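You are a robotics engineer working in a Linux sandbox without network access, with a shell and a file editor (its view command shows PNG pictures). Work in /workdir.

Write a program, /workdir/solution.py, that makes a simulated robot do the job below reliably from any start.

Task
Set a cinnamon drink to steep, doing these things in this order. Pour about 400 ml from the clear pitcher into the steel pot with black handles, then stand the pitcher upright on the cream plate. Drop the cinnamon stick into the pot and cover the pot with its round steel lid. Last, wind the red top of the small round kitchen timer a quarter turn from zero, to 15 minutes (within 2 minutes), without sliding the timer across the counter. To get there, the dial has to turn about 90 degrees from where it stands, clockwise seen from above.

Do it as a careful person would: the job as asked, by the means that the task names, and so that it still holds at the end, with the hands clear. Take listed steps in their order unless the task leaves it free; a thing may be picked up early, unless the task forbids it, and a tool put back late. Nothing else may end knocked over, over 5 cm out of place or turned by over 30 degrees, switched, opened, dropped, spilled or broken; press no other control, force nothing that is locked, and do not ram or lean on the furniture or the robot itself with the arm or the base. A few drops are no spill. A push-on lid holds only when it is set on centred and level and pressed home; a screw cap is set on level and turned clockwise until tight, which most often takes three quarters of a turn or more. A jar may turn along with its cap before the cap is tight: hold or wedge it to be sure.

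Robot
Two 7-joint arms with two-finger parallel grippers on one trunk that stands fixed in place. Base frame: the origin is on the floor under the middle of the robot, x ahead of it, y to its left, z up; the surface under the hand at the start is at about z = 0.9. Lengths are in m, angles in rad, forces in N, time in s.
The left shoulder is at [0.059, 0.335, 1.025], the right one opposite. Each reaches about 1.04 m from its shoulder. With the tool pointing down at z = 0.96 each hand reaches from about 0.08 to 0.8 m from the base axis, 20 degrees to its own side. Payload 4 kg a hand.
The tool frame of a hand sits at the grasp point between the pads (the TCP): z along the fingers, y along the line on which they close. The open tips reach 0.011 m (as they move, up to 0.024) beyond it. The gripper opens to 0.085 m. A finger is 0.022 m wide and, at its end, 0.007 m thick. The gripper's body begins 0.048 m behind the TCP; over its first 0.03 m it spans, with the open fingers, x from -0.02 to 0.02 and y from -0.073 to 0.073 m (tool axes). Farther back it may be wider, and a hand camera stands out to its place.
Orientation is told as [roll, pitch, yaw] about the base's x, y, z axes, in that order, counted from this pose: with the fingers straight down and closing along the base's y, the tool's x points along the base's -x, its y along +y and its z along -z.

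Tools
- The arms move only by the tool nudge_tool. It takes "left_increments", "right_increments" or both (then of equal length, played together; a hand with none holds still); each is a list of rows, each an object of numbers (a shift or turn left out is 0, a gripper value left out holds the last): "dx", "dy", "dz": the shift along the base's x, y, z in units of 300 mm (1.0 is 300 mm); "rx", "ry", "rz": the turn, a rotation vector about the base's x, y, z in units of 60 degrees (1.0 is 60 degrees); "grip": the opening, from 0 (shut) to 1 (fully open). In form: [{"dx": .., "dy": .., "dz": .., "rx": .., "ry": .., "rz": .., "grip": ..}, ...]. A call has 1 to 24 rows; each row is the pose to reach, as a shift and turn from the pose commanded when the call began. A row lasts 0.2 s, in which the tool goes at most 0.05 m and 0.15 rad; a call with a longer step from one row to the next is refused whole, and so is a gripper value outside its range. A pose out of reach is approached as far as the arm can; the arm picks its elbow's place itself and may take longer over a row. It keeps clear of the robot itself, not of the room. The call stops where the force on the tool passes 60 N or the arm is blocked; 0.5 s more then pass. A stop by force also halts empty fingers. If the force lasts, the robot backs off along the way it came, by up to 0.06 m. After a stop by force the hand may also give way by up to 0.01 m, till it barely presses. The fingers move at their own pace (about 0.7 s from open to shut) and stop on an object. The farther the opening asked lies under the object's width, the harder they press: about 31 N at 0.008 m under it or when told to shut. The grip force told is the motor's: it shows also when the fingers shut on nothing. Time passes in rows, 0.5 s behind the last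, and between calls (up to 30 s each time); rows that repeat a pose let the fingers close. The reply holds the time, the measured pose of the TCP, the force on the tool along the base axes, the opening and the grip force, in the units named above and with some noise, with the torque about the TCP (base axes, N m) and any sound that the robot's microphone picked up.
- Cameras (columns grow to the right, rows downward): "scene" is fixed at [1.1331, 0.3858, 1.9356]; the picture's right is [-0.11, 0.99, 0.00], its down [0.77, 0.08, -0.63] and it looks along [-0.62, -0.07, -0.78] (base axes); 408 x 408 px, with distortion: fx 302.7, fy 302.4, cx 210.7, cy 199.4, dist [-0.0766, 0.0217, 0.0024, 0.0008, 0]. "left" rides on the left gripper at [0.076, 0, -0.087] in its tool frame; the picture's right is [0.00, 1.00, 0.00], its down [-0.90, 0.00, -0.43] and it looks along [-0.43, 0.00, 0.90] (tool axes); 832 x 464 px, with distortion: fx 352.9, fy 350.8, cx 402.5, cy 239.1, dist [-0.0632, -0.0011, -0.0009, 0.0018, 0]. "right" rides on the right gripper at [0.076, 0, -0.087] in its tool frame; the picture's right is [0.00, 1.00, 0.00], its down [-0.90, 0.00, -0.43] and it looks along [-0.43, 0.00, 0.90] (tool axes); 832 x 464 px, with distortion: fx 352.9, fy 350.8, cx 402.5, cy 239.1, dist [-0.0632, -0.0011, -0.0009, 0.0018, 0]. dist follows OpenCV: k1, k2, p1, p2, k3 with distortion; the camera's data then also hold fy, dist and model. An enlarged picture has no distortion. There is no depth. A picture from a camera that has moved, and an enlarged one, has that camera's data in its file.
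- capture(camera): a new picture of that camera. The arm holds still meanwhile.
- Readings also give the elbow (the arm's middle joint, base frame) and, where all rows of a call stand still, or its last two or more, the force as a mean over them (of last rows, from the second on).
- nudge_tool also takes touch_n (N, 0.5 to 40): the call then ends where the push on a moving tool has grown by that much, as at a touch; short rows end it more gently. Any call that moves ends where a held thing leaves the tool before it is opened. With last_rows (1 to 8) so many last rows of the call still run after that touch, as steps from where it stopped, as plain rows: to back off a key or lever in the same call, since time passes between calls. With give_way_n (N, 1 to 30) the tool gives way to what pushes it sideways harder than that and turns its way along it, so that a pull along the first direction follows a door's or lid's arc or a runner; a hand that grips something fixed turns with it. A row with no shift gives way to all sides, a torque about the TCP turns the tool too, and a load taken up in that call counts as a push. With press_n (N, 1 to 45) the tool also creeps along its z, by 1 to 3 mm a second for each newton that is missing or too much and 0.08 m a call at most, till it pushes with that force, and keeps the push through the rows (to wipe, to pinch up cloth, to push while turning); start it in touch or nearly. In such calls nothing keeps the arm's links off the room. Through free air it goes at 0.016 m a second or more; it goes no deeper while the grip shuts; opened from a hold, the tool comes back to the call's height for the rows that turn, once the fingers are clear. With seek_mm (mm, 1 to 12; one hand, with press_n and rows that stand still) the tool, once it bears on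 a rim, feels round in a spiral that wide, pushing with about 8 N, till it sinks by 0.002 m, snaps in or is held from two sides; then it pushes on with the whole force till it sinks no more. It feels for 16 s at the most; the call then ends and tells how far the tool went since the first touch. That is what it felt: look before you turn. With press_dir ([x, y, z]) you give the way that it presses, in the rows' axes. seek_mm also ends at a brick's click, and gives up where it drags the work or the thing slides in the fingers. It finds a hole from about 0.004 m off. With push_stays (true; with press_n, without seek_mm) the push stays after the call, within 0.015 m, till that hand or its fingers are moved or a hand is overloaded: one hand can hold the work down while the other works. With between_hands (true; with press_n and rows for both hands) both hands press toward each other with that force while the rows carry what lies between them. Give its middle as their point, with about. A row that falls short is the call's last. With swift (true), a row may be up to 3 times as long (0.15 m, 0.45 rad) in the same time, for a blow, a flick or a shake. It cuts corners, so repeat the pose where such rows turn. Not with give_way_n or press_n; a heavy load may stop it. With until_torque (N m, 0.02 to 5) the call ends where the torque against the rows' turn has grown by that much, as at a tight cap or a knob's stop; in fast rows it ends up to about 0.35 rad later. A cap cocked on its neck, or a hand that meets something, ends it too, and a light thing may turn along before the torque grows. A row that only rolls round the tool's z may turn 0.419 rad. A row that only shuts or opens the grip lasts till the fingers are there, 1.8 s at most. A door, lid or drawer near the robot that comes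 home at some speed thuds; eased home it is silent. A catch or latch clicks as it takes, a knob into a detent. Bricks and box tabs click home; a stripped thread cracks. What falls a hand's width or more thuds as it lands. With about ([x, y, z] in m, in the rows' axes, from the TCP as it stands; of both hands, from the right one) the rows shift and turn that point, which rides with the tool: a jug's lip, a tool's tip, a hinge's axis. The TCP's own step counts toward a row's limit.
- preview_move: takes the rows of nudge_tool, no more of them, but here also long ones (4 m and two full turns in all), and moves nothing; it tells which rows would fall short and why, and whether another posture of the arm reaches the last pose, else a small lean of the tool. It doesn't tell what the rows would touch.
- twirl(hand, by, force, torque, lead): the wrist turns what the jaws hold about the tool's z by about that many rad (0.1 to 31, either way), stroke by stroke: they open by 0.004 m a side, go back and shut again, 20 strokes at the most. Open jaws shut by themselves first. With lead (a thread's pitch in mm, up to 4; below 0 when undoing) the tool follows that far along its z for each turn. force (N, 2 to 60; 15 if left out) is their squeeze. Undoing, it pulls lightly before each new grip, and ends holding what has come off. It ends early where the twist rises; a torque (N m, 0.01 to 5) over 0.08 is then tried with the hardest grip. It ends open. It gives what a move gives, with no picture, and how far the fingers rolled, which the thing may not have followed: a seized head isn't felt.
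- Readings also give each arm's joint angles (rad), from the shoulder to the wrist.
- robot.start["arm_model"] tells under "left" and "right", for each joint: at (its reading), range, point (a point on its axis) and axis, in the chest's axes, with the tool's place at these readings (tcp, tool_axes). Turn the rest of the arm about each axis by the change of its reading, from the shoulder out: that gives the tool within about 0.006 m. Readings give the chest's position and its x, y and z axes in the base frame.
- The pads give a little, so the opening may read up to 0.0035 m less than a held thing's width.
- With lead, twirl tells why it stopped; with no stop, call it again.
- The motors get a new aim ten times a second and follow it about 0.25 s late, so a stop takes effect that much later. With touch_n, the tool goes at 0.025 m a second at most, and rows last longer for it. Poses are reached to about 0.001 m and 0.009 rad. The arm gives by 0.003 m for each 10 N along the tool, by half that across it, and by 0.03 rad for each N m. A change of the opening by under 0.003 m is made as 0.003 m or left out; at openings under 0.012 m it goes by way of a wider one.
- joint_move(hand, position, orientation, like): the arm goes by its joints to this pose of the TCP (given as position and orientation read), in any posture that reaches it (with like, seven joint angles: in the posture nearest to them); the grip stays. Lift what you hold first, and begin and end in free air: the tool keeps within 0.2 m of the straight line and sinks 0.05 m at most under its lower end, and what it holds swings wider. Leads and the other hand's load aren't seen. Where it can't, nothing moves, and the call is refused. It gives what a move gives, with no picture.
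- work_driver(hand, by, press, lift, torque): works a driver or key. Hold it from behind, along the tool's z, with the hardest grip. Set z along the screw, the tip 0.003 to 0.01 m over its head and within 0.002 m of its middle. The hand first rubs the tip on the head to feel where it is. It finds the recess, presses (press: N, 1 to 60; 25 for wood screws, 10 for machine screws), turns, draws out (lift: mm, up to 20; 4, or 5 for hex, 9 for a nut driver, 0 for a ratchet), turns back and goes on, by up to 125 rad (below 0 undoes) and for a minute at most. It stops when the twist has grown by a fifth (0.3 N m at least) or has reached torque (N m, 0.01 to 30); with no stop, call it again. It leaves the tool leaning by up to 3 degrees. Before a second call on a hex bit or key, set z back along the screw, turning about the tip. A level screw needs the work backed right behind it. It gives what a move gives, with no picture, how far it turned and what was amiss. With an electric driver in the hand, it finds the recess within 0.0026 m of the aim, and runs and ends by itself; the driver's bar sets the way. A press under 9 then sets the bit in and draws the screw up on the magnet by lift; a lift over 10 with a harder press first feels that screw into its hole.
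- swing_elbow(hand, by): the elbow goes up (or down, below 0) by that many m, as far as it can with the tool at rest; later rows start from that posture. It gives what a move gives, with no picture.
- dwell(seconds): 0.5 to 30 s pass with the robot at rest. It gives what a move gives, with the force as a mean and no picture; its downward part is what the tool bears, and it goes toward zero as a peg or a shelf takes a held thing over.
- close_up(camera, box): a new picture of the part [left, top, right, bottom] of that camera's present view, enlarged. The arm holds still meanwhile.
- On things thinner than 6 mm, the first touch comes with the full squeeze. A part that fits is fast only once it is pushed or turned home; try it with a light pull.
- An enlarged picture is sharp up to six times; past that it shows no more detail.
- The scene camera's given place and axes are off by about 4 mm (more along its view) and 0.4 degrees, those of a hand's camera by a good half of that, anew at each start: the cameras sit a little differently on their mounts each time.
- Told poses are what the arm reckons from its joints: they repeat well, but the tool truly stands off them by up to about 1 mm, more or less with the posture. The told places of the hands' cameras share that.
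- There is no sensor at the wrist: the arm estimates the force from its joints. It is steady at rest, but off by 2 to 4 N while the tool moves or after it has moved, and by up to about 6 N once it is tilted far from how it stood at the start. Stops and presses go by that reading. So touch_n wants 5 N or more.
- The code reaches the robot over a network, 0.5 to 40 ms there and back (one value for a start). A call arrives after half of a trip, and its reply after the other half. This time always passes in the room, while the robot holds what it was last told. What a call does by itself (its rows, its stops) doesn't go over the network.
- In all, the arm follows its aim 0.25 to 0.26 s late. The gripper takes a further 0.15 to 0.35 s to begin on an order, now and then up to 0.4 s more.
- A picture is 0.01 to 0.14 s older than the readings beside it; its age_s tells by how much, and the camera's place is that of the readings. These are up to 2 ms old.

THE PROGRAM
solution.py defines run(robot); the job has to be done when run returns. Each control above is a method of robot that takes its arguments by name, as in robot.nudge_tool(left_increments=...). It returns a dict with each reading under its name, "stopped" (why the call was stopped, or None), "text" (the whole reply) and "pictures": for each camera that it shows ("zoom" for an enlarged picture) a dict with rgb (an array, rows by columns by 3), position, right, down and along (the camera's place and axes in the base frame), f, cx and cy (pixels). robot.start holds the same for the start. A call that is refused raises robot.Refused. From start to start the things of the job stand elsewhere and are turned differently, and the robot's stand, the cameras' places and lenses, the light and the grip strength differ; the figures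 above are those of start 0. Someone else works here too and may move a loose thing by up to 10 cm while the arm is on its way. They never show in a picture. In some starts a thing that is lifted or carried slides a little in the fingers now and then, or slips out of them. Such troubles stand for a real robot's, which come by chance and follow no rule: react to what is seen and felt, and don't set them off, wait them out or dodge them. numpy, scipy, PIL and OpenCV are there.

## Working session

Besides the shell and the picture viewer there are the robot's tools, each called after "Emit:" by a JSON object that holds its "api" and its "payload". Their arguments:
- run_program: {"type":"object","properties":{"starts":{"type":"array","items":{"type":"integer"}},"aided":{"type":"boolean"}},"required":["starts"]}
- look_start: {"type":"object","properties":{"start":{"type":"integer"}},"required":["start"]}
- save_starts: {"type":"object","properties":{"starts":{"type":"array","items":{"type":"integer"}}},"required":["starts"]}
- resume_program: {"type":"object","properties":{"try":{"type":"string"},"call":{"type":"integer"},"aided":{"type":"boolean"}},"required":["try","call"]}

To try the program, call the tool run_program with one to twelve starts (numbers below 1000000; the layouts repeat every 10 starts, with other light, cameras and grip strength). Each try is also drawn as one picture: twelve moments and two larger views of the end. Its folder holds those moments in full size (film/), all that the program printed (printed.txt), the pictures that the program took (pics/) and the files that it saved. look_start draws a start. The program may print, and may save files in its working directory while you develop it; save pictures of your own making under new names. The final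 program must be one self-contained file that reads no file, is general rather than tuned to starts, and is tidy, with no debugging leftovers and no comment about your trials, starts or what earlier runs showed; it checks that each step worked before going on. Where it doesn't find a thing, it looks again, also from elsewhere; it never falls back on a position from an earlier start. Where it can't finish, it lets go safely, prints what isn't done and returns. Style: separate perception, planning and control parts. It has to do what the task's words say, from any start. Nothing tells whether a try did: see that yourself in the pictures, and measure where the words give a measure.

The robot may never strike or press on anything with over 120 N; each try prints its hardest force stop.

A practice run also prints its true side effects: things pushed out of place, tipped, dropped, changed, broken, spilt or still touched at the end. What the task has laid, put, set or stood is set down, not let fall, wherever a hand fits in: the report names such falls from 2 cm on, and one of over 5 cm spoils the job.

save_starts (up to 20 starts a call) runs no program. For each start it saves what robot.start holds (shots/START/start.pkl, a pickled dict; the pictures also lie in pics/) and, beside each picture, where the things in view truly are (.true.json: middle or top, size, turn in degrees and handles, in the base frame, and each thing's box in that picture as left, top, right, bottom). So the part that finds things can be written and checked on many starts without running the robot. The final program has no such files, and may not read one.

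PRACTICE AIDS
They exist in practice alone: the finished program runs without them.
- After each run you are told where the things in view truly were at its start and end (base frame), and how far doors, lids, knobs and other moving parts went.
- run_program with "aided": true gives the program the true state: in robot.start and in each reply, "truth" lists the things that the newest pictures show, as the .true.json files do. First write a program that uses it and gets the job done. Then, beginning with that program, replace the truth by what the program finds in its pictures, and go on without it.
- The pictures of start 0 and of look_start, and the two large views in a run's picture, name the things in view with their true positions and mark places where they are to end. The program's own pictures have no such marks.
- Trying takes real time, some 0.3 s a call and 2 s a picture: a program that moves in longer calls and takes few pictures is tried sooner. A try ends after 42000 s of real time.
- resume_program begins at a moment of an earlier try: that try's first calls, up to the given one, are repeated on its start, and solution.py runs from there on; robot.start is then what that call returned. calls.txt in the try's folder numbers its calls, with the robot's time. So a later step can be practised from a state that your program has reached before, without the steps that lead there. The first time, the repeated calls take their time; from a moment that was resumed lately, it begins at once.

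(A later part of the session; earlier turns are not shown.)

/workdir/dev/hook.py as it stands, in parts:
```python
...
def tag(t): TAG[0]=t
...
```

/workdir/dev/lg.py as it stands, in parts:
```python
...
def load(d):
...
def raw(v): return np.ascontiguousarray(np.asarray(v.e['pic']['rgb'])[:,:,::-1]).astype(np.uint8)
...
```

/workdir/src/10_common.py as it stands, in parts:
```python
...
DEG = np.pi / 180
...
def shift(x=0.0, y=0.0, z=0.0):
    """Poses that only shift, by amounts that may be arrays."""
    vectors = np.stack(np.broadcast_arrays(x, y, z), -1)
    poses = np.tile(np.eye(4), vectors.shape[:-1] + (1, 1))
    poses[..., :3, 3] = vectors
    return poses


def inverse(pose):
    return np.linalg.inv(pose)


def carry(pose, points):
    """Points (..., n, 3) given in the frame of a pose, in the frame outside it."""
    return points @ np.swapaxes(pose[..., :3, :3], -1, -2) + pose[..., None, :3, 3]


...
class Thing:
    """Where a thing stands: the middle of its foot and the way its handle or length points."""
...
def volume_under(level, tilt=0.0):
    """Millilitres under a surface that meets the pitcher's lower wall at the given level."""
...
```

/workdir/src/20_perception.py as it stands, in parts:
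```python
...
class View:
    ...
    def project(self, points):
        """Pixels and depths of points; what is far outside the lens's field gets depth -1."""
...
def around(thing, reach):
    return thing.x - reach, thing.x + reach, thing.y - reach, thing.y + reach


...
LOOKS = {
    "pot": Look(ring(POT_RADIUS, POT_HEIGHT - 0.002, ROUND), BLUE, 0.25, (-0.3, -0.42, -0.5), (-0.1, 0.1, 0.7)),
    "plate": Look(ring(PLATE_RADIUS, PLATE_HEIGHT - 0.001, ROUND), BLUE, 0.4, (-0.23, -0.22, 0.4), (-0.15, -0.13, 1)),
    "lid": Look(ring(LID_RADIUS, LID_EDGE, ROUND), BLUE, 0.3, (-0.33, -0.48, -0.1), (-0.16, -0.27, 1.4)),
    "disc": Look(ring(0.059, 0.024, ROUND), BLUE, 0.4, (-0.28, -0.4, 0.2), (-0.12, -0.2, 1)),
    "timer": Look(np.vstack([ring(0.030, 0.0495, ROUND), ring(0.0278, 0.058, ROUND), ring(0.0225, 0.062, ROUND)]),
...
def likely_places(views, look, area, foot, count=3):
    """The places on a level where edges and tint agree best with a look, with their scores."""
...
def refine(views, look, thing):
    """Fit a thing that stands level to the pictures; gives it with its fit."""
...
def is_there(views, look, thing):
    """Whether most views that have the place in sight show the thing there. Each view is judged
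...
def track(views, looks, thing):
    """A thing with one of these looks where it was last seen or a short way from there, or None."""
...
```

```bash
cd /workdir; cat dev/lg.py; cat src/10_common.py | sed -n 20,161p
```

```text
exec(open('/workdir/dev/ptest.py').read())
def load(d):
    D=pickle.load(open(glob.glob(f'/workdir/runs/{d}')[0]+'/log.pkl','rb')); st=D['start']
    C={s:Chain(st,s) for s in('left','right')}
    cams=dict(left=Camera((0.002,0.005)),right=Camera((0.002,0.005)),scene=Camera((0.004,0.007)))
    for n,(o,w) in D['log'][-1]['cams'].items(): cams[n].seat(o); cams[n].wood=w
    V=[]
    for e in D['log']:
        v=View(e['pic'],cams[e['cam']]); v.name=e['cam']; v.tag=e['tag']; v.e=e
        for s,(q,P,o) in e['arms'].items():
            if s==e['cam']: v.block_fingers(P,o); v.block_balls(C[s].cover(q)[:-len(HAND_BALLS)])
            else: v.block_balls(C[s].cover(q))
        v.block_balls(e['hiding']); [v.block(h) for h in e.get('hulls',[])]; V.append(v)
    return V,D
def raw(v): return np.ascontiguousarray(np.asarray(v.e['pic']['rgb'])[:,:,::-1]).astype(np.uint8)
def lab(m,t):
    m=m.copy(); cv2.putText(m,str(t),(5,int(m.shape[0]*.06)+8),0,m.shape[0]/700+.2,(0,255,0),2); return m
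# The things and the hand
# ======================================================================================

COUNTER_Z = 0.9

PITCHER_HEIGHT = 0.2
PITCHER_FLOOR = 0.004
PITCHER_FOOT_RADIUS, PITCHER_RIM_RADIUS = 0.050, 0.055
PITCHER_WALL = 0.0024
PITCHER_HANDLE_REACH = 0.085

POT_RADIUS, POT_HEIGHT = 0.1055, 0.108
PLATE_RADIUS, PLATE_HEIGHT, PLATE_FLOOR = 0.100, 0.018, 0.004
LID_RADIUS, LID_EDGE, LID_FLANGE, LID_PLAY = 0.106, 0.007, 0.005, 0.0015
KNOB_RADIUS, KNOB_HEIGHT = 0.014, 0.0345
STICK_LENGTH, STICK_WIDTH, STICK_HEIGHT = 0.080, 0.016, 0.010
TIMER_RADIUS, TIMER_BASE_HEIGHT, TIMER_HEIGHT = 0.031, 0.034, 0.062

FULL_OPENING = 0.085
FINGER_REACH = 0.024
DEG = np.pi / 180


class Trouble(Exception):
    """A step did not go as it should."""


def first_of(results):
    """The first of some results that is not None, or else None."""
    return next(filter(None, results), None)


# ======================================================================================
# Geometry
# ======================================================================================

def wrap(angle):
    return (angle + np.pi) % (2 * np.pi) - np.pi


def turn(x=0.0, y=0.0, z=0.0):
    """Poses that only turn, by rotation vectors whose parts may be arrays."""
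    vectors = np.stack(np.broadcast_arrays(x, y, z), -1).astype(float)
    poses = np.tile(np.eye(4), vectors.shape[:-1] + (1, 1))
    matrices = Rotation.from_rotvec(vectors.reshape(-1, 3)).as_matrix()
    poses[..., :3, :3] = matrices.reshape(vectors.shape[:-1] + (3, 3))
    return poses


def shift(x=0.0, y=0.0, z=0.0):
    """Poses that only shift, by amounts that may be arrays."""
    vectors = np.stack(np.broadcast_arrays(x, y, z), -1)
    poses = np.tile(np.eye(4), vectors.shape[:-1] + (1, 1))
    poses[..., :3, 3] = vectors
    return poses


def inverse(pose):
    return np.linalg.inv(pose)


def carry(pose, points):
    """Points (..., n, 3) given in the frame of a pose, in the frame outside it."""
    return points @ np.swapaxes(pose[..., :3, :3], -1, -2) + pose[..., None, :3, 3]


def rotation_vector(matrices):
    vectors = Rotation.from_matrix(matrices[..., :3, :3].reshape(-1, 3, 3)).as_rotvec()
    return vectors.reshape(matrices.shape[:-2] + (3,))


def turn_between(a, b):
    """The rotation vector, in base axes, that takes pose a to pose b."""
    return rotation_vector(b[..., :3, :3] @ np.swapaxes(a[..., :3, :3], -1, -2))


def ring(radius, height, angles):
    angles = np.asarray(angles, float)
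    return np.stack(np.broadcast_arrays(radius * np.cos(angles), radius * np.sin(angles), height), -1)


def all_round(count):
    return np.arange(count) * 2 * np.pi / count


def heading(vector):
    return np.arctan2(vector[..., 1], vector[..., 0])


DOWN = turn(x=np.pi)


@dataclass
class Thing:
    """Where a thing stands: the middle of its foot and the way its handle or length points."""
    x: float
    y: float
    z: float = COUNTER_Z
    yaw: float = 0.0

    @property
    def xy(self):
        return np.array([self.x, self.y])

    @property
    def pose(self):
        return shift(self.x, self.y, self.z) @ turn(z=self.yaw)


@dataclass
class Room:
    """What is known of the counter: the things on it, the wall beside it and places to stand things."""
    things: dict = field(default_factory=dict)
    wall_y: float = np.inf
    spots: np.ndarray = None


def pitcher_radius(height):
    """The outer radius of the pitcher at a height over its foot."""
    return PITCHER_FOOT_RADIUS + (PITCHER_RIM_RADIUS - PITCHER_FOOT_RADIUS) * height / PITCHER_HEIGHT


def volume_under(level, tilt=0.0):
    """Millilitres under a surface that meets the pitcher's lower wall at the given level."""
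    heights = PITCHER_FLOOR + (np.arange(200) + 0.5) / 200 * (level - PITCHER_FLOOR)
    radii = pitcher_radius(heights) - PITCHER_WALL
    edge = pitcher_radius(level) - PITCHER_WALL - (level - heights) / np.tan(max(tilt, 1e-6))
    cut = np.clip(edge / radii, -1, 1)
    areas = radii ** 2 * (np.arccos(cut) - cut * np.sqrt(1 - cut ** 2))
    return 1e6 * areas.mean() * (level - PITCHER_FLOOR)


def level_of(volume):
    """The level at which so many millilitres stand in the upright pitcher."""
    return brentq(lambda level: volume_under(level) - max(volume, 5), PITCHER_FLOOR + 1e-4, 0.3)


def tilt_that_keeps(volume):
    """The tilt at which the pitcher holds just this many millilitres."""
    return brentq(lambda tilt: volume_under(PITCHER_HEIGHT, tilt) - max(volume, 5), 1e-3, 88.5 * DEG)
```

```bash
cd /workdir; cat src/20_perception.py
```

```text
# ======================================================================================
# Perception
# ======================================================================================

SEARCH_AREA = (0.14, 0.98, -0.52, 1.04)
CELL = 0.004


@dataclass
class Camera:
    """What is learnt about a camera: how it sits on its mount, and how it shows the wood."""
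    slack: tuple
    offsets: np.ndarray = field(default_factory=lambda: np.zeros(6))
    mount: np.ndarray = field(default_factory=lambda: np.eye(4))
    wood: np.ndarray = field(default_factory=lambda: np.ones(3))

    def seat(self, offsets):
        """Set the mount from three shifts and three turns, in units of their slack."""
        self.offsets = offsets
        self.mount = shift(*offsets[:3] * self.slack[0]) @ turn(*offsets[3:] * self.slack[1])


def box_corners(xs, ys, zs):
    return np.array([(x, y, z) for x in xs for y in ys for z in zs])


class View:
    """A picture, with its camera's geometry and the parts that the robot hides."""

    def __init__(self, picture, camera):
        self.camera = camera
        self.rgb = cv2.GaussianBlur(np.asarray(picture["rgb"], np.float32), (0, 0), 0.7)
        self.size = np.array(self.rgb.shape[1::-1])
        self.told = shift(*picture["position"])
        axes = np.transpose([picture["right"], picture["down"], picture["along"]])
        self.told[:3, :3] = Rotation.from_matrix(axes).as_matrix()
        self.focal = np.array([picture["f"], picture.get("fy", picture["f"])])
        self.centre = np.array([picture["cx"], picture["cy"]])
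        self.distortion = picture.get("dist", np.zeros(5))
        self.blocked = np.full(self.rgb.shape[:2], 99, np.float32)

    @property
    def pose(self):
        return self.told @ self.camera.mount

    @property
    def eye(self):
        return self.pose[:3, 3]

    def project(self, points):
        """Pixels and depths of points; what is far outside the lens's field gets depth -1."""
        pose = self.pose
        x, y, depth = np.moveaxis((points - pose[:3, 3]) @ pose[:3, :3], -1, 0)
        x, y = x / depth.clip(1e-3), y / depth.clip(1e-3)
        spread = np.hypot(x, y)
        x, y = x / (spread / 1.9).clip(1), y / (spread / 1.9).clip(1)
        k1, k2, p1, p2, k3 = self.distortion
        r2 = x * x + y * y
        gain = 1 + r2 * (k1 + r2 * (k2 + r2 * k3))
        bent = np.stack([x * gain + 2 * p1 * x * y + p2 * (r2 + 2 * x * x),
                         y * gain + 2 * p2 * x * y + p1 * (r2 + 2 * y * y)], -1)
        return self.centre + self.focal * bent, np.where(spread < 1.9, depth, -1)

    def block(self, points):
        """Note that whatever lies behind the hull of these points is hidden."""
        pixels, depths = self.project(points)
        if depths.max() > 0:
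            mask = np.zeros(self.blocked.shape, np.uint8)
            cv2.fillConvexPoly(mask, cv2.convexHull(pixels.round().astype(np.int32)), 1)
            self.blocked[mask > 0] = self.blocked[mask > 0].clip(max=depths[depths > 0].mean())

    def block_balls(self, spheres):
        for *centre, radius in spheres:
            self.block(centre + ring(radius, 0, all_round(12)) @ self.told[:3, :3].T)

    def block_fingers(self, tool, opening):
        inner = opening / 2
        tip = FINGER_REACH - 0.013 * (opening / FULL_OPENING) ** 2
        for side in (-1, 1):
            for xs, ys, zs in (((-0.014, 0.014), (inner - 0.003, inner + 0.011), (tip - 0.04, tip + 0.002)),
                               ((-0.02, 0.018), (inner - 0.006, inner + 0.025), (tip - 0.062, tip - 0.04)),
                               ((-0.02, 0.022), (0, 0.075), (-0.075, -0.05))):
                self.block(carry(tool, box_corners(xs, side * np.array(ys), zs)))

    def at_pixels(self, pixels, depths):
        """Colours at a 2-d array of pixels, with the wood as (1, 1, 1), and which are in sight."""
        pixels = pixels.astype(np.float32)
        colours = cv2.remap(self.rgb, pixels, None, cv2.INTER_LINEAR) / self.camera.wood
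        front = cv2.remap(self.blocked, pixels, None, cv2.INTER_NEAREST)
        inside = ((pixels >= 1) & (pixels <= self.size - 2)).all(-1)
        return colours, inside & (depths > 0) & (depths < front)

    def at_points(self, points):
        return self.at_pixels(*self.project(points))

    def grain(self, point):
        """The size of a pixel at a point."""
        return np.linalg.norm(point - self.eye) / self.focal[0]


def grid(area, height, cell=CELL):
    x, y = np.meshgrid(np.arange(*area[:2], cell), np.arange(*area[2:], cell), indexing="ij")
    return np.stack([x, y, np.full_like(x, height)], -1)


def around(thing, reach):
    return thing.x - reach, thing.x + reach, thing.y - reach, thing.y + reach


def tint(colours):
    """Red over green, green over blue and brightness, as logarithms: all 0 for the wood."""
    red, green, blue = np.moveaxis(np.log(colours + 0.05), -1, 0)
    return np.stack([red - green, green - blue, green - np.log(1.05)], -1)


def likeness(colours, low, high):
    """From 1 for colours whose tint lies between the bounds down to 0 for those far outside."""
    tints = tint(colours)
    outside = np.maximum(low - tints, tints - high).clip(0) / (0.04, 0.04, 0.15)
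    return np.exp(-0.5 * (outside ** 2).sum(-1))


def learn_wood(camera, views):
    """Take the usual colour of the counter in a camera's pictures as its colour of wood."""
    samples = []
    for view in views:
        colours, seen = view.at_points(grid((0.3, 0.75, -0.3, 0.85), COUNTER_Z, 0.01))
        samples.append(colours[seen] * camera.wood)
    samples = np.vstack(samples)
    camera.wood = np.median(samples[samples[:, 0] > 1.15 * samples[:, 1] + 4], axis=0)


# --- Outlines -------------------------------------------------------------------------

@dataclass(frozen=True)
class Look:
    """How a thing shows from above: its outline, the mix of colours that is higher inside
    the outline than outside, the least step in that mix, and the bounds of its tint."""
    outline: np.ndarray
    mix: tuple
    step: float
    low: tuple
    high: tuple
    yaws: tuple = (0.0,)


ROUND = all_round(72)
BLUE, GREEN, RED, AMBER, DEEP_AMBER = (0, 0, 1), (0, 1, 0), (1, -1, 0), (0, 1, -0.4), (0, 1, -0.75)
LOOKS = {
    "pot": Look(ring(POT_RADIUS, POT_HEIGHT - 0.002, ROUND), BLUE, 0.25, (-0.3, -0.42, -0.5), (-0.1, 0.1, 0.7)),
    "plate": Look(ring(PLATE_RADIUS, PLATE_HEIGHT - 0.001, ROUND), BLUE, 0.4, (-0.23, -0.22, 0.4), (-0.15, -0.13, 1)),
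    "lid": Look(ring(LID_RADIUS, LID_EDGE, ROUND), BLUE, 0.3, (-0.33, -0.48, -0.1), (-0.16, -0.27, 1.4)),
    "disc": Look(ring(0.059, 0.024, ROUND), BLUE, 0.4, (-0.28, -0.4, 0.2), (-0.12, -0.2, 1)),
    "timer": Look(np.vstack([ring(0.030, 0.0495, ROUND), ring(0.0278, 0.058, ROUND), ring(0.0225, 0.062, ROUND)]),
                  RED, 0.4, (0.55, -0.6, -1.6), (2.2, 0.3, 0.4)),
    "stick": Look(box_corners((-0.04, 0.04), (-0.007, 0.007), (0.001, 0.009)),
                  RED, 0.1, (0.17, -0.15, -0.8), (0.45, 0.15, 0.15), tuple(all_round(32)[:16])),
}


# Points whose hull hides what lies behind a thing that is carried.
HULLS = {"pitcher": np.vstack([ring(PITCHER_RIM_RADIUS + 0.006, height, all_round(16)) for height in (0, 0.2)]),
         "lid": np.vstack([ring(LID_RADIUS + 0.005, height, all_round(24)) for height in (0, 0.014)]),
         "stick": box_corners((-0.045, 0.045), (-0.01, 0.01), (0, STICK_HEIGHT))}


def drink_body(pitcher, level):
    """Points round the drink's surface, then round its floor, in a pitcher at a pose that may lean."""
    up = pitcher[2, :3]
    surface = level - ring(pitcher_radius(level) - PITCHER_WALL, 0, ROUND) @ up / up[2]
    return carry(pitcher, np.vstack([ring(pitcher_radius(height) - PITCHER_WALL, height, ROUND)
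                                     for height in (surface.clip(PITCHER_FLOOR), PITCHER_FLOOR)]))


def drink_looks(level):
    """The drink in the upright pitcher: its surface, which shows amber or cream-white, and its
    whole body, which stands out better against the plate."""
    body = drink_body(np.eye(4), level)
    amber, white = ((-0.16, -0.06, 0.35), (-0.03, 0.25, 0.85)), ((-0.3, -0.38, 0.45), (-0.17, -0.2, 1))
    return [Look(body[:len(ROUND)], AMBER, 0.12, *amber), Look(body[:len(ROUND)], GREEN, 0.25, *white),
            Look(body, DEEP_AMBER, 0.12, *amber)]


def outline_samples(pixels, count):
    """Places evenly spread on the hull of pixels, as weights on them, and the outward normals."""
    first = cv2.convexHull(pixels.astype(np.float32), returnPoints=False)[:, 0]
    second = np.roll(first, -1)
    sides = pixels[second] - pixels[first]
    lengths = np.linalg.norm(sides, axis=1) + 1e-9
    places = (np.arange(count) + 0.5) / count * lengths.sum()
    side = np.searchsorted(np.cumsum(lengths), places)
    rest = (np.cumsum(lengths)[side] - places) / lengths[side]
    weights = np.zeros((count, len(pixels)))
    weights[np.arange(count), first[side]] += rest
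    weights[np.arange(count), second[side]] += 1 - rest
    normals = sides[side, ::-1] * (1, -1) / lengths[side, None]
    return weights, normals * np.sign(((weights @ pixels - pixels.mean(0)) * normals).sum(1, keepdims=True))


@dataclass
class Edges:
    """The edges that one view shows near one outline."""
    view: View
    part: int
    weights: np.ndarray
    normals: np.ndarray
    targets: np.ndarray
    strong: np.ndarray
    share: float

    def misses(self, outlines):
        pixels = self.view.project(self.weights @ outlines[self.part])[0]
        return ((pixels - self.targets) * self.normals).sum(1)

    def hits(self, outlines):
        allowed = max(1.2, 0.0015 / self.view.grain(outlines[self.part].mean(0)))
        return self.strong & (np.abs(self.misses(outlines)) < allowed)


def find_edges(view, part, outline, look, reach):
    """Look across an outline, up to `reach` to either side, for the step that it should make."""
    count = 64
    pixels, depths = view.project(outline)
    if (depths > 0).mean() < 0.5:
        return None
    weights, normals = outline_samples(pixels, count)
    pixels, depths = view.project(weights @ outline)
    grain = view.grain(outline.mean(0))
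    stride = max(0.5, 0.0002 / grain)
    steps = int(max(reach / grain, 2.5) / stride) + 3
    offsets = np.arange(-steps, steps + 1) * stride
    sideways = np.array([-1.5, 0, 1.5])[:, None, None, None] * 2 * stride * (normals[:, ::-1] * (1, -1))[:, None]
    lines = pixels[:, None] + offsets[:, None] * normals[:, None] + sideways
    colours, seen = view.at_pixels(lines.reshape(3 * count, -1, 2), np.tile(depths, 3)[:, None])
    profile = (colours @ look.mix).reshape(3, count, -1).mean(0)
    seen = seen.reshape(3, count, -1).all((0, 2))
    if seen.sum() < 6:
        return None
    drops = profile[:, :-4] + profile[:, 1:-3] - profile[:, 3:-1] - profile[:, 4:]
    offsets = offsets[2:-2]
    best = (np.sqrt(drops.clip(0)) * (1 - 0.4 * (offsets / offsets[-1]) ** 2))[:, 1:-1].argmax(1) + 1
    before, peak, after = (drops[np.arange(count), best + k] for k in (-1, 0, 1))
    between = 0.5 * (before - after) / np.minimum(before - 2 * peak + after, -1e-6)
    targets = pixels + (offsets[best] + between.clip(-1, 1) * stride)[:, None] * normals
    strong = (peak > 0.5 * look.step) & (peak >= before) & (peak >= after)
    return Edges(view, part, weights[seen], normals[seen], targets[seen], strong[seen], seen.mean())


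@dataclass
class Fit:
    """A model laid on pictures: its values, how much of its outline was in sight (1 for once
    all round) and the share of that which lies on edges."""
    values: np.ndarray
    sight: float
    support: float


def fit_outlines(views, model, looks, guess, slack, cameras=(), reaches=(0.01, 0.005, 0.003)):
    """Change the values of a model, which gives one outline for each look, till these lie on
    edges. The mounts of the given cameras are adjusted along with them."""
    guess, slack = np.array(guess, float), np.array(slack, float)
    unknowns = np.concatenate([np.zeros(len(guess)), *(camera.offsets for camera in cameras)])

    def outlines_for(unknowns):
        for camera, offsets in zip(cameras, unknowns[len(guess):].reshape(-1, 6)):
            camera.seat(offsets)
        return model(guess + unknowns[:len(guess)] * slack)

    def residuals(unknowns, found):
        outlines = outlines_for(unknowns)
        return np.concatenate([*(edges.misses(outlines)[edges.strong] for edges in found), 2 * unknowns])

    for reach in reaches:
        found = [find_edges(view, part, outline, looks[part], reach)
                 for part, outline in enumerate(outlines_for(unknowns)) for view in views]
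        found = [edges for edges in found if edges]
        if not found:
            return Fit(guess, 0.0, 0.0)
        unknowns = least_squares(residuals, unknowns, args=(found,), loss="cauchy",
                                 f_scale=max(0.7, 200 * reach), max_nfev=8).x
    outlines = outlines_for(unknowns)
    hits = np.concatenate([edges.hits(outlines) for edges in found])
    sight = sum(edges.share for edges in found) / len(looks)
    return Fit(guess + unknowns[:len(guess)] * slack, sight, hits.mean())


def likely_places(views, look, area, foot, count=3):
    """The places on a level where edges and tint agree best with a look, with their scores."""
    points = grid(area, foot + look.outline[:, 2].mean())
    slopes, alike, sight = np.zeros((2, *points.shape[:2])), 0.0, 0.0
    for view in views:
        colours, seen = view.at_points(points)
        seen = cv2.erode(seen.astype(np.uint8), np.ones((3, 3)))
        slope = np.array(np.gradient(cv2.GaussianBlur(colours @ look.mix, (0, 0), 0.7)))
        slopes += seen * slope / np.hypot(np.hypot(*slope), 0.3 * look.step)
        alike, sight = alike + seen * likeness(colours, look.low, look.high), sight + seen
    half = int(np.linalg.norm(look.outline[:, :2], axis=1).max() / CELL) + 4

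    def gather(image, kernel):
        return cv2.filter2D(image.astype(np.float32), -1, kernel.astype(np.float32),
                            borderType=cv2.BORDER_CONSTANT)

    scores = []
    for yaw in look.yaws:
        corners = (carry(turn(z=yaw), look.outline)[:, 1::-1] / CELL + half + 0.5) * 4 - 0.5
        shape = np.zeros((8 * half + 4,) * 2, np.float32)
        cv2.fillConvexPoly(shape, cv2.convexHull(corners.round().astype(np.int32)), 1)
        shape = cv2.GaussianBlur(cv2.resize(shape, (2 * half + 1,) * 2, interpolation=cv2.INTER_AREA), (0, 0), 0.6)
        inward = np.gradient(shape)
        rim, core = np.hypot(*inward), shape > 0.8
        edge = sum(map(gather, slopes, inward)) / (gather(sight, rim) + 0.15 * rim.sum())
        scores.append(edge.clip(0) * gather(alike, core) / (gather(sight, core) + 0.15 * core.sum()))
    score, yaws = np.max(scores, 0), np.array(look.yaws)[np.argmax(scores, 0)]
    places = []
    for _ in range(count):
        best = np.unravel_index(score.argmax(), score.shape)
        places.append((score[best], Thing(*points[best][:2], foot, yaws[best])))
        score[np.linalg.norm(points - points[best], axis=-1) < 0.03] = 0
    return places


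def refine(views, look, thing):
    """Fit a thing that stands level to the pictures; gives it with its fit."""
    def model(values):
        return [carry(Thing(values[0], values[1], thing.z, values[2]).pose, look.outline)]

    yaw_slack = 0.3 if len(look.yaws) > 1 else 1e-6
    fit = fit_outlines(views, model, [look], [thing.x, thing.y, thing.yaw], (0.02, 0.02, yaw_slack))
    return Thing(fit.values[0], fit.values[1], thing.z, fit.values[2]), fit


def calibrate(views, cameras, things):
    """Adjust the cameras' mounts so that all pictures agree on where these things stand."""
    def model(values):
        return [carry(Thing(x, y, thing.z, thing.yaw).pose, LOOKS[name].outline)
                for (name, thing), (x, y) in zip(things.items(), values.reshape(-1, 2))]

    if things:
        guess = np.concatenate([thing.xy for thing in things.values()])
        fit_outlines(views, model, [LOOKS[name] for name in things], guess, np.full(len(guess), 0.02),
                     cameras, (0.014, 0.006, 0.003))


def is_there(views, look, thing):
    """Whether most views that have the place in sight show the thing there. Each view is judged
    by itself, as the cameras may disagree by some millimetres."""
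    ayes, sight = 0.0, 0.0
    for view in views:
        own, fit = refine([view], look, thing)
        if fit.sight > 0.3:
            sight += fit.sight
            ayes += fit.sight * (fit.support > 0.52 and np.linalg.norm(own.xy - thing.xy) < 0.009)
    return ayes > 0.45 * sight


def find(views, look, area, foot=COUNTER_Z):
    """The thing with this look in an area, or None if the pictures don't show it for sure."""
    for score, thing in likely_places(views, look, area, foot):
        if score < 0.15:
            break
        for _ in range(2):
            thing, fit = refine(views, look, thing)
        if fit.sight > 0.3 and (fit.support > 0.45 or is_there(views, look, thing)):
            return thing
    return None


def track(views, looks, thing):
    """A thing with one of these looks where it was last seen or a short way from there, or None."""
    for look in looks:
        again = refine(views, look, thing)[0]
        if is_there(views, look, again):
            return again
    near = around(thing, 0.15 + np.abs(looks[0].outline[:, :2]).max())
    return first_of(find(views, look, near, thing.z) for look in looks)


def find_pitcher(views):
    """The upright pitcher and the level of its drink; both are None if the pictures don't show it."""
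    def model(kind, values):
        return [drink_looks(values[2])[kind].outline + (values[0], values[1], COUNTER_Z)]

    levels = np.arange(0.05, 0.19, 0.01)
    for kind, looks in enumerate(zip(*map(drink_looks, levels))):
        guesses = [(*likely_places(views, look, SEARCH_AREA, COUNTER_Z, 1)[0], look, level)
                   for look, level in zip(looks, levels)]
        score, place, look, level = max(guesses, key=lambda guess: guess[0])
        fit = fit_outlines(views, partial(model, kind), [look], [*place.xy, level], [0.02] * 3)
        if score > 0.15 and fit.support > 0.35 and fit.sight > 2:
            return Thing(*fit.values[:2]), fit.values[2]
    return None, None


def fit_held_pitcher(views, tool, grip, levels, slides):
    """The grip by which the pitcher hangs and the level of its drink, from side views, or None.
    The search starts from each of the levels and of the slides in the fingers."""
    def pitcher(values):
        return tool @ shift(*values[:3]) @ turn(*values[3:5]) @ inverse(grip)

    for mix, step in ((DEEP_AMBER, 0.12), (BLUE, 0.3)):
        look = Look(ring(0, 0, ROUND), mix, step, (), ())
        fits = [fit_outlines(views, lambda values: [drink_body(pitcher(values), values[5])], [look],
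                             [0, 0, slide, 0, 0, level], [0.004, 0.004, 0.02, 0.06, 0.06, 0.04],
                             reaches=(0.02, 0.008, 0.004, 0.003)) for level in levels for slide in slides]
        fit = max(fits, key=lambda fit: fit.support)
        if fit.sight > 0.7 and fit.support > 0.4:
            return inverse(pitcher(fit.values)) @ tool, fit.values[5]
    return None


def fit_lid(views, lid):
    """A lid that may lie askew, and its slope as a vector downhill; both are None if it doesn't show."""
    def model(values):
        return [carry(shift(*values[:3]) @ turn(-values[4], values[3]), look.outline)]

    look = LOOKS["lid"]
    (_, rough), = likely_places(views, look, around(lid, LID_RADIUS + 0.04), lid.z, 1)
    fit = fit_outlines(views, model, [look], [*rough.xy, lid.z, 0, 0], [0.02, 0.02, 0.01, 0.1, 0.1],
                       reaches=(0.008, 0.006, 0.004, 0.003))
    if fit.sight < 0.3 or fit.support < 0.6 or np.linalg.norm(fit.values[3:]) > 6 * DEG:
        return None, None
    return Thing(*fit.values[:3]), fit.values[3:]


def stick_in_pot(view, pot):
    """Whether something of the stick's colour and size lies in the pot."""
    points = grid(around(pot, POT_RADIUS), pot.z + 0.018, 0.002)
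    colours, seen = view.at_points(points)
    at_rim = view.eye + (points - view.eye) * (view.eye[2] - pot.z - POT_HEIGHT) / (view.eye[2] - points[..., 2:])
    for places in (points, at_rim):
        seen &= np.linalg.norm(places[..., :2] - pot.xy, axis=-1) < POT_RADIUS - 0.008
    return (seen & (tint(colours)[..., 0] > 0.1)).sum() * 0.002 ** 2 > 0.1 * STICK_LENGTH * STICK_WIDTH


# --- The timer's scale ----------------------------------------------------------------

def timer_band(view, timer, radius, heights, reach):
    """Bearings on the camera's side of the timer, and the colours and sight on a band there."""
    bearings = heading(view.eye[:2] - timer.xy) + np.arange(-reach, reach, 0.5 * DEG)
    points = ring(radius, np.linspace(*heights, 8)[:, None], bearings) + (timer.x, timer.y, timer.z)
    return bearings, *view.at_points(points)


def find_pointer(view, timer):
    """The bearing of the red pointer on the timer's base, or None if this view doesn't show it."""
    bearings, colours, seen = timer_band(view, timer, TIMER_RADIUS, (0.026, 0.031), 66 * DEG)
    redness = np.convolve((seen * tint(colours)[..., 0]).mean(0), np.ones(5) / 5, "same")
    streak = (redness - median_filter(redness, 41) - 0.25).clip(0)
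    near = np.abs(np.arange(len(streak)) - streak.argmax()) < 10
    return float(np.average(bearings, weights=near * streak)) if streak.any() else None


def read_dial(view, timer, pointer, expected):
    """How far the dial stands from zero: numerals lie every 60 degrees, so the reading
    nearest to the expected one is given. None if no numeral shows."""
    bearings, colours, seen = timer_band(view, timer, TIMER_RADIUS - 0.001, (0.044, 0.048), 50 * DEG)
    light = colours[..., 1]
    white = maximum_filter1d(np.median(light, axis=0), 51)
    ink = (seen * (light < 0.6 * white)).mean(0)
    phase = (ink * np.exp(6j * bearings)).sum()
    if abs(phase) < 3:
        return None
    return expected + wrap(6 * (pointer - expected) - np.angle(phase)) / 6


# --- Handles and surroundings ---------------------------------------------------------

def polyline(corners, count=24):
    places = np.linspace(0, len(corners) - 1, count)
    return np.transpose([np.interp(places, np.arange(len(corners)), axis) for axis in np.transpose(corners)])


POT_HANDLE = polyline([(0.11, -0.03, 0.09), (0.137, -0.025, 0.093), (0.137, 0.025, 0.093), (0.11, 0.03, 0.09)])
HANDLES = {
    "pitcher": (polyline([(0.06, 0, 0.169), (0.084, 0, 0.163), (0.085, 0, 0.11), (0.08, 0, 0.057),
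                          (0.057, 0, 0.05)]), BLUE),
    "pot": (np.vstack([POT_HANDLE, -POT_HANDLE * (1, 1, -1)]), (-1, 0, 0)),
}


def handle_yaw(views, name, thing):
    """The yaw at which a thing's handle lies best on thin streaks of its colour."""
    line, mix = HANDLES[name]
    yaws = all_round(120)
    points = carry(shift(thing.x, thing.y, thing.z) @ turn(z=yaws), line)
    total, sight = np.zeros(len(yaws)), np.zeros(len(yaws))
    for view in views:
        width = int(0.01 / view.grain(points.mean((0, 1)))) * 2 + 3
        streaks = cv2.morphologyEx((view.rgb / view.camera.wood @ mix).astype(np.float32),
                                   cv2.MORPH_TOPHAT, np.ones((width, width)))
        pixels, depths = view.project(points)
        seen = view.at_pixels(pixels, depths)[1]
        total += (seen * cv2.remap(streaks, pixels.astype(np.float32), None, cv2.INTER_LINEAR).clip(0, 0.5)).sum(1)
        sight += seen.sum(1)
    return yaws[(total / (sight + 0.5 * len(line))).argmax()]


def colour_map(views, points, low, high):
    """How well the pictures agree, on average, that these points have such a tint."""
    alike, sight = 0.0, 0.0
    for view in views:
        colours, seen = view.at_points(points)
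        alike, sight = alike + seen * likeness(colours, low, high), sight + seen
    return alike / np.maximum(sight, 1)


def wood_map(views):
    return colour_map(views, grid(SEARCH_AREA, COUNTER_Z), (-0.07, -0.08, -0.9), (0.1, 0.15, 0.6))


def free_spots(wood, room, radius):
    """Places on the counter with bare wood, or only things that are known, all round them."""
    points = grid(SEARCH_AREA, COUNTER_Z)
    counter = cv2.GaussianBlur(wood, (0, 0), 1.5) > 0.45
    for name, reach in (("pitcher", 0.1), ("lid", LID_RADIUS + 0.01), ("stick", 0.02)):
        counter |= np.linalg.norm(points[..., :2] - room.things[name].xy, axis=-1) < reach
    clear = cv2.distanceTransform(np.pad(counter, 1).astype(np.uint8), cv2.DIST_L2, 5)[1:-1, 1:-1] * CELL
    return points[::8, ::8][clear[::8, ::8] > radius]


def find_wall(wood):
    """How far the counter is surely free of the wall on the robot's left."""
    points = grid(SEARCH_AREA, COUNTER_Z)
    share, ys = wood[points[:, 0, 0] > 0.3].mean(0), points[0, :, 1]
    drop = np.convolve(share, [-1] * 5 + [0] + [1] * 5, "same") * (ys > 0.5)
    return ys[drop.argmax()] - 0.015


def find_crock(views):
    """The pale green utensil crock, if there is one near."""
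    layers = [colour_map(views, grid(SEARCH_AREA, COUNTER_Z + height), (-0.6, -0.45, -0.7), (-0.35, -0.2, 0.9))
              for height in (0.02, 0.07, 0.12)]
    score = cv2.GaussianBlur(np.mean(layers, 0), (0, 0), 0.025 / CELL)
    best = np.unravel_index(score.argmax(), score.shape)
    return Thing(*grid(SEARCH_AREA, 0)[best][:2]) if score[best] > 0.3 else None


# --- The whole counter ----------------------------------------------------------------

def read_room(views, cameras):
    """Learn the cameras from these views, and give the room that they show with the drink's level."""
    for camera in cameras:
        learn_wood(camera, [view for view in views if view.camera is camera])
    rough = {name: likely_places(views, LOOKS[name], SEARCH_AREA, COUNTER_Z, 1)[0]
             for name in ("plate", "lid", "disc", "timer", "stick")}
    calibrate(views, cameras, {name: thing for name, (score, thing) in rough.items() if score > 0.3})
    things = {name: find(views, look, SEARCH_AREA) for name, look in LOOKS.items()}
    things = {name: thing for name, thing in things.items() if thing}
    calibrate(views, cameras, things)
    things = {name: refine(views, LOOKS[name], thing)[0] for name, thing in things.items()}
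    things["pitcher"], level = find_pitcher(views)
    things["crock"] = find_crock(views)
    room = Room({name: thing for name, thing in things.items() if thing})
    for name in ("pitcher", "pot", "plate", "stick", "lid", "timer"):
        if name not in room.things:
            raise Trouble(f"the {name} is nowhere to be seen")
    for name in HANDLES:
        things[name].yaw = handle_yaw(views, name, things[name])
    wood = wood_map(views)
    room.wall_y, room.spots = find_wall(wood), free_spots(wood, room, 0.085)
    return room, level
```

```bash
cd /workdir; cat > /tmp/a.py <<'EOF'
exec(open('/workdir/dev/lg.py').read())
for s in (60,101,62,64,65,77,68,69,78):
    V,D=load(f'032_start{s}')
    seen=set()
    for i,v in enumerate(V):
        e=v.e
        if v.tag.startswith('confirm left pot') and e['clock'] not in seen:
            seen.add(e['clock'])
            ld,g=e['loads']['left']; P=e['arms']['left'][1]@inverse(g)
            # truth as of the last view in this confirm
            j=max(k for k,u in enumerate(V) if u.e['clock']==e['clock'])
            t=V[j].e['truth']['plastic pitcher']
            print(s,i,e['clock'],'model tilt %.1f'%(np.arccos(P[2,2])/DEG),'true',t.get('tilt'),t['centre'],'model mid',(P@shift(z=.1))[:3,3].round(3),'op',e['arms']['left'][2])
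for t in (65,68,70,72,74,76): print(t,volume_under(.2,t*DEG))
EOF
python3 /tmp/a.py
cat > /tmp/b.py <<'EOF'
exec(open('/workdir/dev/lg.py').read())
V,D=load('032_start78')
ims=[]
for i in range(27,47):
    v=V[i]; print(i,v.name,v.tag,v.e['clock'],v.size)
EOF
python3 /tmp/b.py
```

```text
60 27 106.4 model tilt 46.2 true 47 [0.65, 0.523, 1.066] model mid [0.645 0.508 1.072] op 0.006
60 32 108.8 model tilt 46.6 true 48 [0.685, 0.641, 1.066] model mid [0.68  0.627 1.071] op 0.006
101 33 122.9 model tilt 46.1 true 47 [0.569, 0.548, 1.081] model mid [0.562 0.564 1.068] op 0.0061
101 38 125.6 model tilt 46.1 true 47 [0.487, 0.587, 1.071] model mid [0.479 0.602 1.058] op 0.0061
62 24 102.5 model tilt 45.6 true 47 [0.651, 0.491, 1.063] model mid [0.644 0.477 1.068] op 0.006
62 29 104.4 model tilt 45.9 true 47 [0.588, 0.554, 1.053] model mid [0.58  0.54  1.058] op 0.006
64 30 118.8 model tilt 46.1 true 47 [0.668, 0.641, 1.049] model mid [0.663 0.628 1.059] op 0.0052
64 35 121.7 model tilt 46.2 true 47 [0.681, 0.764, 1.05] model mid [0.677 0.75  1.06 ] op 0.0052
65 33 120.7 model tilt 46.1 true 47 [0.725, 0.501, 1.054] model mid [0.722 0.485 1.059] op 0.006
65 38 123.1 model tilt 46.2 true 47 [0.749, 0.623, 1.054] model mid [0.745 0.607 1.058] op 0.006
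77 24 104.4 model tilt 45.6 true 47 [0.594, 0.574, 1.067] model mid [0.582 0.559 1.068] op 0.0052
77 29 106.5 model tilt 45.6 true 47 [0.516, 0.619, 1.058] model mid [0.504 0.604 1.059] op 0.0052
68 27 110.8 model tilt 45.9 true 45 [0.611, 0.525, 1.091] model mid [0.623 0.534 1.093] op 0.0045
68 32 113.2 model tilt 46.3 true 45 [0.665, 0.636, 1.09] model mid [0.677 0.645 1.092] op 0.0045
68 45 137.0 model tilt 58.3 true 58 [0.612, 0.519, 1.075] model mid [0.626 0.533 1.077] op 0.0045
68 50 139.3 model tilt 58.6 true 59 [0.666, 0.631, 1.075] model mid [0.68  0.644 1.077] op 0.0045
69 24 98.3 model tilt 46.2 true 47 [0.612, 0.631, 1.056] model mid [0.609 0.613 1.061] op 0.0059
69 29 101.2 model tilt 46.0 true 47 [0.636, 0.752, 1.058] model mid [0.632 0.734 1.061] op 0.0059
78 27 112.7 model tilt 46.2 true 46 [0.612, 0.523, 1.088] model mid [0.622 0.534 1.091] op 0.0035
78 36 116.3 model tilt 46.2 true 46 [0.63, 0.522, 1.087] model mid [0.64  0.534 1.091] op 0.0035
78 41 119.4 model tilt 46.2 true 46 [0.684, 0.633, 1.088] model mid [0.694 0.644 1.091] op 0.0035
65 645.8297721848687
68 539.419901190203
70 469.05073186363455
72 400.3337169429479
74 334.0185421653364
76 270.75333769468585
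27 left confirm left pot 112.7 [832 464]
28 right confirm left pot 112.7 [832 464]
29 right confirm left pot 112.7 [832 461]
30 scene confirm left pot 112.7 [408 408]
31 scene confirm left pot 112.7 [408 408]
32 right see_hang left 114.9 [832 464]
33 right see_hang left 114.9 [832 461]
34 scene see_hang left 114.9 [408 408]
35 scene see_hang left 114.9 [408 408]
36 left confirm left pot 116.3 [832 464]
37 right confirm left pot 116.3 [832 464]
38 right confirm left pot 116.3 [832 461]
39 scene confirm left pot 116.3 [408 408]
40 scene confirm left pot 116.3 [408 408]
41 left confirm left pot 119.4 [832 464]
42 right confirm left pot 119.4 [832 464]
43 right confirm left pot 119.4 [832 461]
44 scene confirm left pot 119.4 [408 408]
45 scene confirm left pot 119.4 [408 408]
46 right see_hang left 133.1 [832 464]
```

```bash
cd /workdir; cat > /tmp/b.py <<'EOF'
exec(open('/workdir/dev/lg.py').read())
V,D=load('032_start78')
old=Thing(*V[27].e['room']['pot']); print(old)
views=[V[27],V[29],V[31]]
look=LOOKS['pot']
again,fit=refine(views,look,old); print('joint',again,fit, is_there(views,look,again), is_there(views,look,old))
for v in views:
    print(v.name,refine([v],look,old))
near=around(old,0.15+.1055)
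print(likely_places(views,look,near,.9))
print(track(views,[look],old))
ims=[]
for v in views:
    m=raw(v).copy()
    m[v.blocked<90]//=2
    for t,c in ((old,(0,255,0)),(Thing(0.5978,0.7647),(0,0,255))):
        p,d=v.project(carry(t.pose,look.outline))
        for q in p[d>0]: cv2.circle(m,tuple(int(x) for x in q),1,c,-1)
    ims.append(cv2.resize(m,(int(m.shape[1]*464/m.shape[0]),464)))
W=max(ims[0].shape[1],ims[1].shape[1]+ims[2].shape[1])
out=np.zeros((928,W,3),np.uint8); out[:464,:ims[0].shape[1]]=ims[0]; out[464:,:ims[1].shape[1]]=ims[1]; out[464:,ims[1].shape[1]:ims[1].shape[1]+ims[2].shape[1]]=ims[2]
cv2.imwrite('/tmp/o.png',out)
EOF
python3 /tmp/b.py
```

```text
Thing(x=np.float64(0.5986466402419104), y=np.float64(0.7757905391596339), z=0.9, yaw=np.float64(2.4609142453120048))
joint Thing(x=np.float64(0.6014770250669447), y=np.float64(0.7746003264965928), z=0.9, yaw=np.float64(2.4609142453123156)) Fit(values=array([0.601, 0.775, 2.461]), sight=np.float64(0.765625), support=np.float64(0.4897959183673469)) False False
left (Thing(x=np.float64(0.5986466402419104), y=np.float64(0.7757905391596339), z=0.9, yaw=np.float64(2.4609142453120048)), Fit(values=array([0.599, 0.776, 2.461]), sight=0.0, support=0.0))
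right (Thing(x=np.float64(0.5980830799533918), y=np.float64(0.7644317902396177), z=0.9, yaw=np.float64(2.460914245308665)), Fit(values=array([0.598, 0.764, 2.461]), sight=np.float64(0.484375), support=np.float64(0.6129032258064516)))
scene (Thing(x=np.float64(0.602063153344028), y=np.float64(0.7776405938000077), z=0.9, yaw=np.float64(2.4609142453137345)), Fit(values=array([0.602, 0.778, 2.461]), sight=np.float64(0.328125), support=np.float64(0.8571428571428571)))
[(np.float64(0.2858309459306966), Thing(x=np.float64(0.5991466402419106), y=np.float64(0.7642905391596342), z=0.9, yaw=np.float64(0.0))), (np.float64(0.1765591049764305), Thing(x=np.float64(0.4791466402419105), y=np.float64(0.9842905391596344), z=0.9, yaw=np.float64(0.0))), (np.float64(0.1752737133937892), Thing(x=np.float64(0.7991466402419107), y=np.float64(0.9442905391596343), z=0.9, yaw=np.float64(0.0)))]
Thing(x=np.float64(0.5977798968793788), y=np.float64(0.7646535050379363), z=0.9, yaw=np.float64(-1.5974760843310332e-12))
```

View /tmp/o.png

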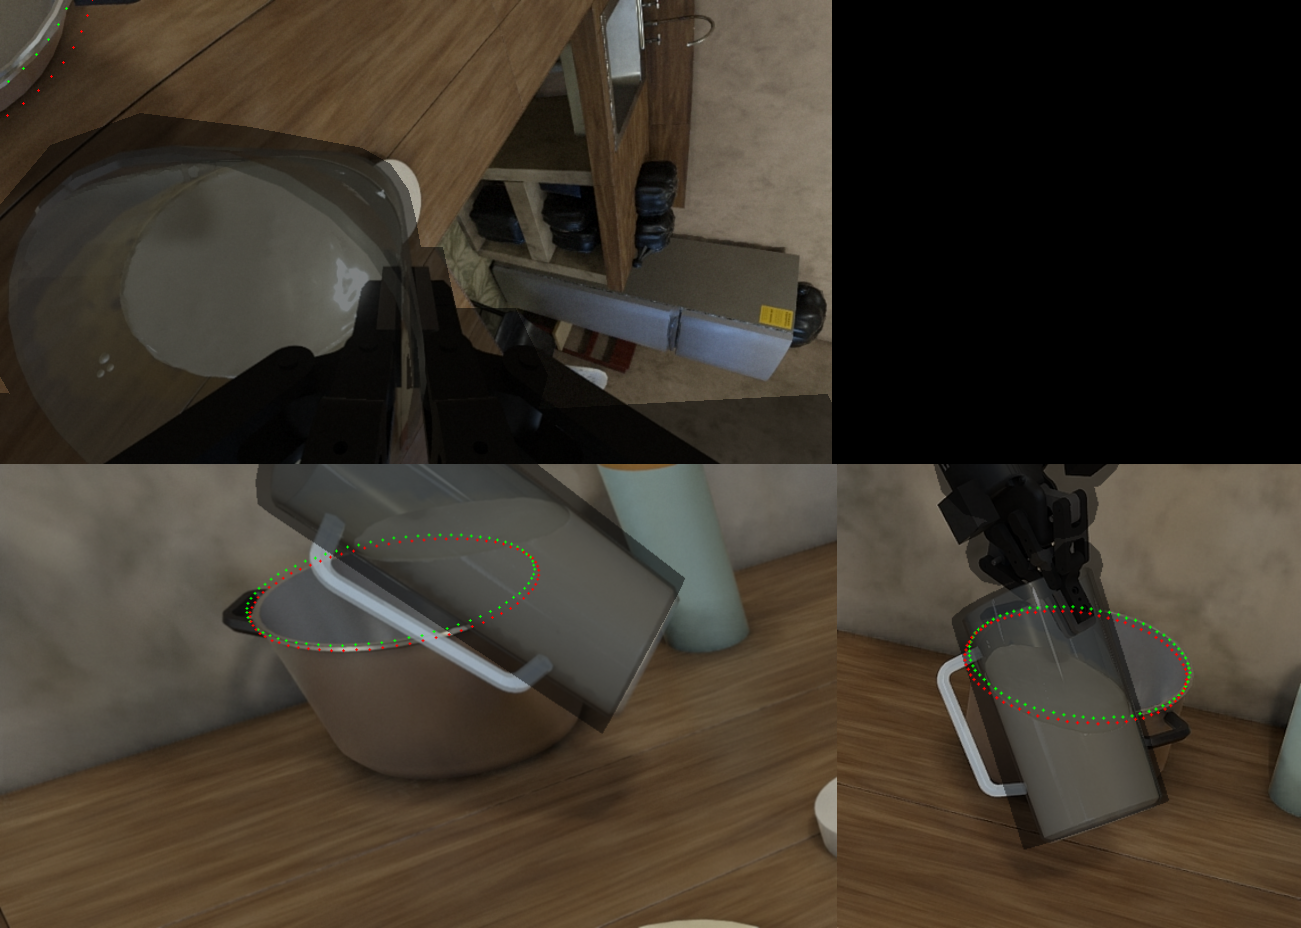

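```bash
cd /workdir; cat dev/trk.py; cat dev/ptest.py | head -30; ls runs | wc -l; ls runs/*/log.pkl | wc -l; du -sh runs
```

```text
import os
exec(open('/workdir/dev/lg.py').read())
NAMES=dict(pitcher='plastic pitcher',pot='steel pot',plate='plastic plate',stick='cinnamon stick',lid='steel pot lid',timer='kitchen timer')
def truth(e,n):
    t=e['truth'][NAMES[n]]; x,y,_=t['centre']; yaw=t['yaw']*DEG
    if n=='pitcher': d=turn(z=yaw)[:2,:2]@[0.0195,-0.002]; x+=d[0]; y+=d[1]
    return Thing(x,y,e['room'][n][2],yaw)
def groups(V):
    G=[]; 
    for v in V:
        if not v.tag.startswith('confirm'): last=None; continue
        own=v.tag.split()[1]==v.name
        if own or not G: G.append([v])
        else: G[-1].append(v)
    return [[g[0]]+g[2::2] if len(g)==5 else g for g in G]
if __name__=='__main__':
  rng=np.random.default_rng(0); stat={}
  for d in sorted(glob.glob('/workdir/runs/'+sys.argv[1])):
    V,D=load(os.path.basename(d)); seen={}
    for g in groups(V):
        n=g[0].tag.split()[2]; e=g[0].e; ld=e['loads'][g[0].name][0]; key=(n,ld,len(g),round(e['room'][n][2],3))
        if len(sys.argv)>2 and n not in sys.argv[2:]: continue
        seen[key]=seen.get(key,0)+1
        if seen[key]>2: continue
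        T=truth(g[-1].e,n); look=drink_look(e['level']) if n=='pitcher' else LOOKS[n]
        for off in (0,0.02,0.04,0.07,0.1):
            a=rng.uniform(0,6.3); r=track(g,look,Thing(T.x+off*np.cos(a),T.y+off*np.sin(a),T.z,T.yaw+(rng.uniform(-1,1) if off else 0)))
            err=None if r is None else np.linalg.norm(r.xy-T.xy); s=stat.setdefault(key+(off>0,),[0,0,0,[]]); s[0]+=1
            if err is None: s[1]+=1
            elif err>0.008: s[2]+=1; print('WRONG',os.path.basename(d),key,off,round(err,3),V.index(g[0]))
            else: s[3].append(err)
            if err is None and off==0: print('miss',os.path.basename(d),key,V.index(g[0]))
  for k in sorted(stat,key=str): s=stat[k]; print(k,'n',s[0],'none',s[1],'wrong',s[2],'err mean/max',np.round([np.mean(s[3] or [0])*1e3,np.max(s[3] or [0])*1e3],1))
exec(open('/workdir/dev/plantest.py').read().split("if __name__")[0])
exec(open('/workdir/src/20_perception.py').read())
def load_survey(d):
    D=pickle.load(open(d+'/log.pkl','rb')); st=D['start']
    C={s:Chain(st,s) for s in('left','right')}
    cams=dict(left=Camera((0.002,0.005)),right=Camera((0.002,0.005)),scene=Camera((0.004,0.007)))
    def pose(s):
        P=shift(*st[s+'_position']); P[:3,:3]=Rotation.from_euler('xyz',st[s+'_orientation']).as_matrix()@np.diag([-1,1,-1]); return P
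    log=[dict(cam=c,pic=p,L=(np.array(st['left_joint angles']),pose('left'),0.085),R=(np.array(st['right_joint angles']),pose('right'),0.085)) for c,p in st['pictures'].items() if c!='scene']+D['log']
    views=[]
    for e in log:
        v=View(e['pic'],cams[e['cam']]); v.name=e['cam']
        for s,k in(('left','L'),('right','R')):
            q,P,o=e[k]
            if s==e['cam']: v.block_fingers(P,o)
            else:
                c,r=C[s].body(q[None]); v.block_balls(np.c_[c[0],r])
        views.append(v)
    for n,c in cams.items(): learn_wood(c,[v for v in views if v.name==n])
    return views,cams,true_room(int(d.split('start')[1])%10).things
def draw(v,outlines=(),mask=True):
    m=v.rgb[:,:,::-1].clip(0,255).astype(np.uint8).copy()
    if mask: m[v.blocked<90,0]=160
    for o in outlines:
        px,d=v.project(o)
        for p in px[d>0]: cv2.circle(m,(int(p[0]*16),int(p[1]*16)),8,(0,255,0),-1,cv2.LINE_AA,4)
    return m
def tile(ims,cols,out='/workdir/pics/t.png',w=640,h=357):
    T=[]
    for m in ims:
104
79
6.9G	runs
```

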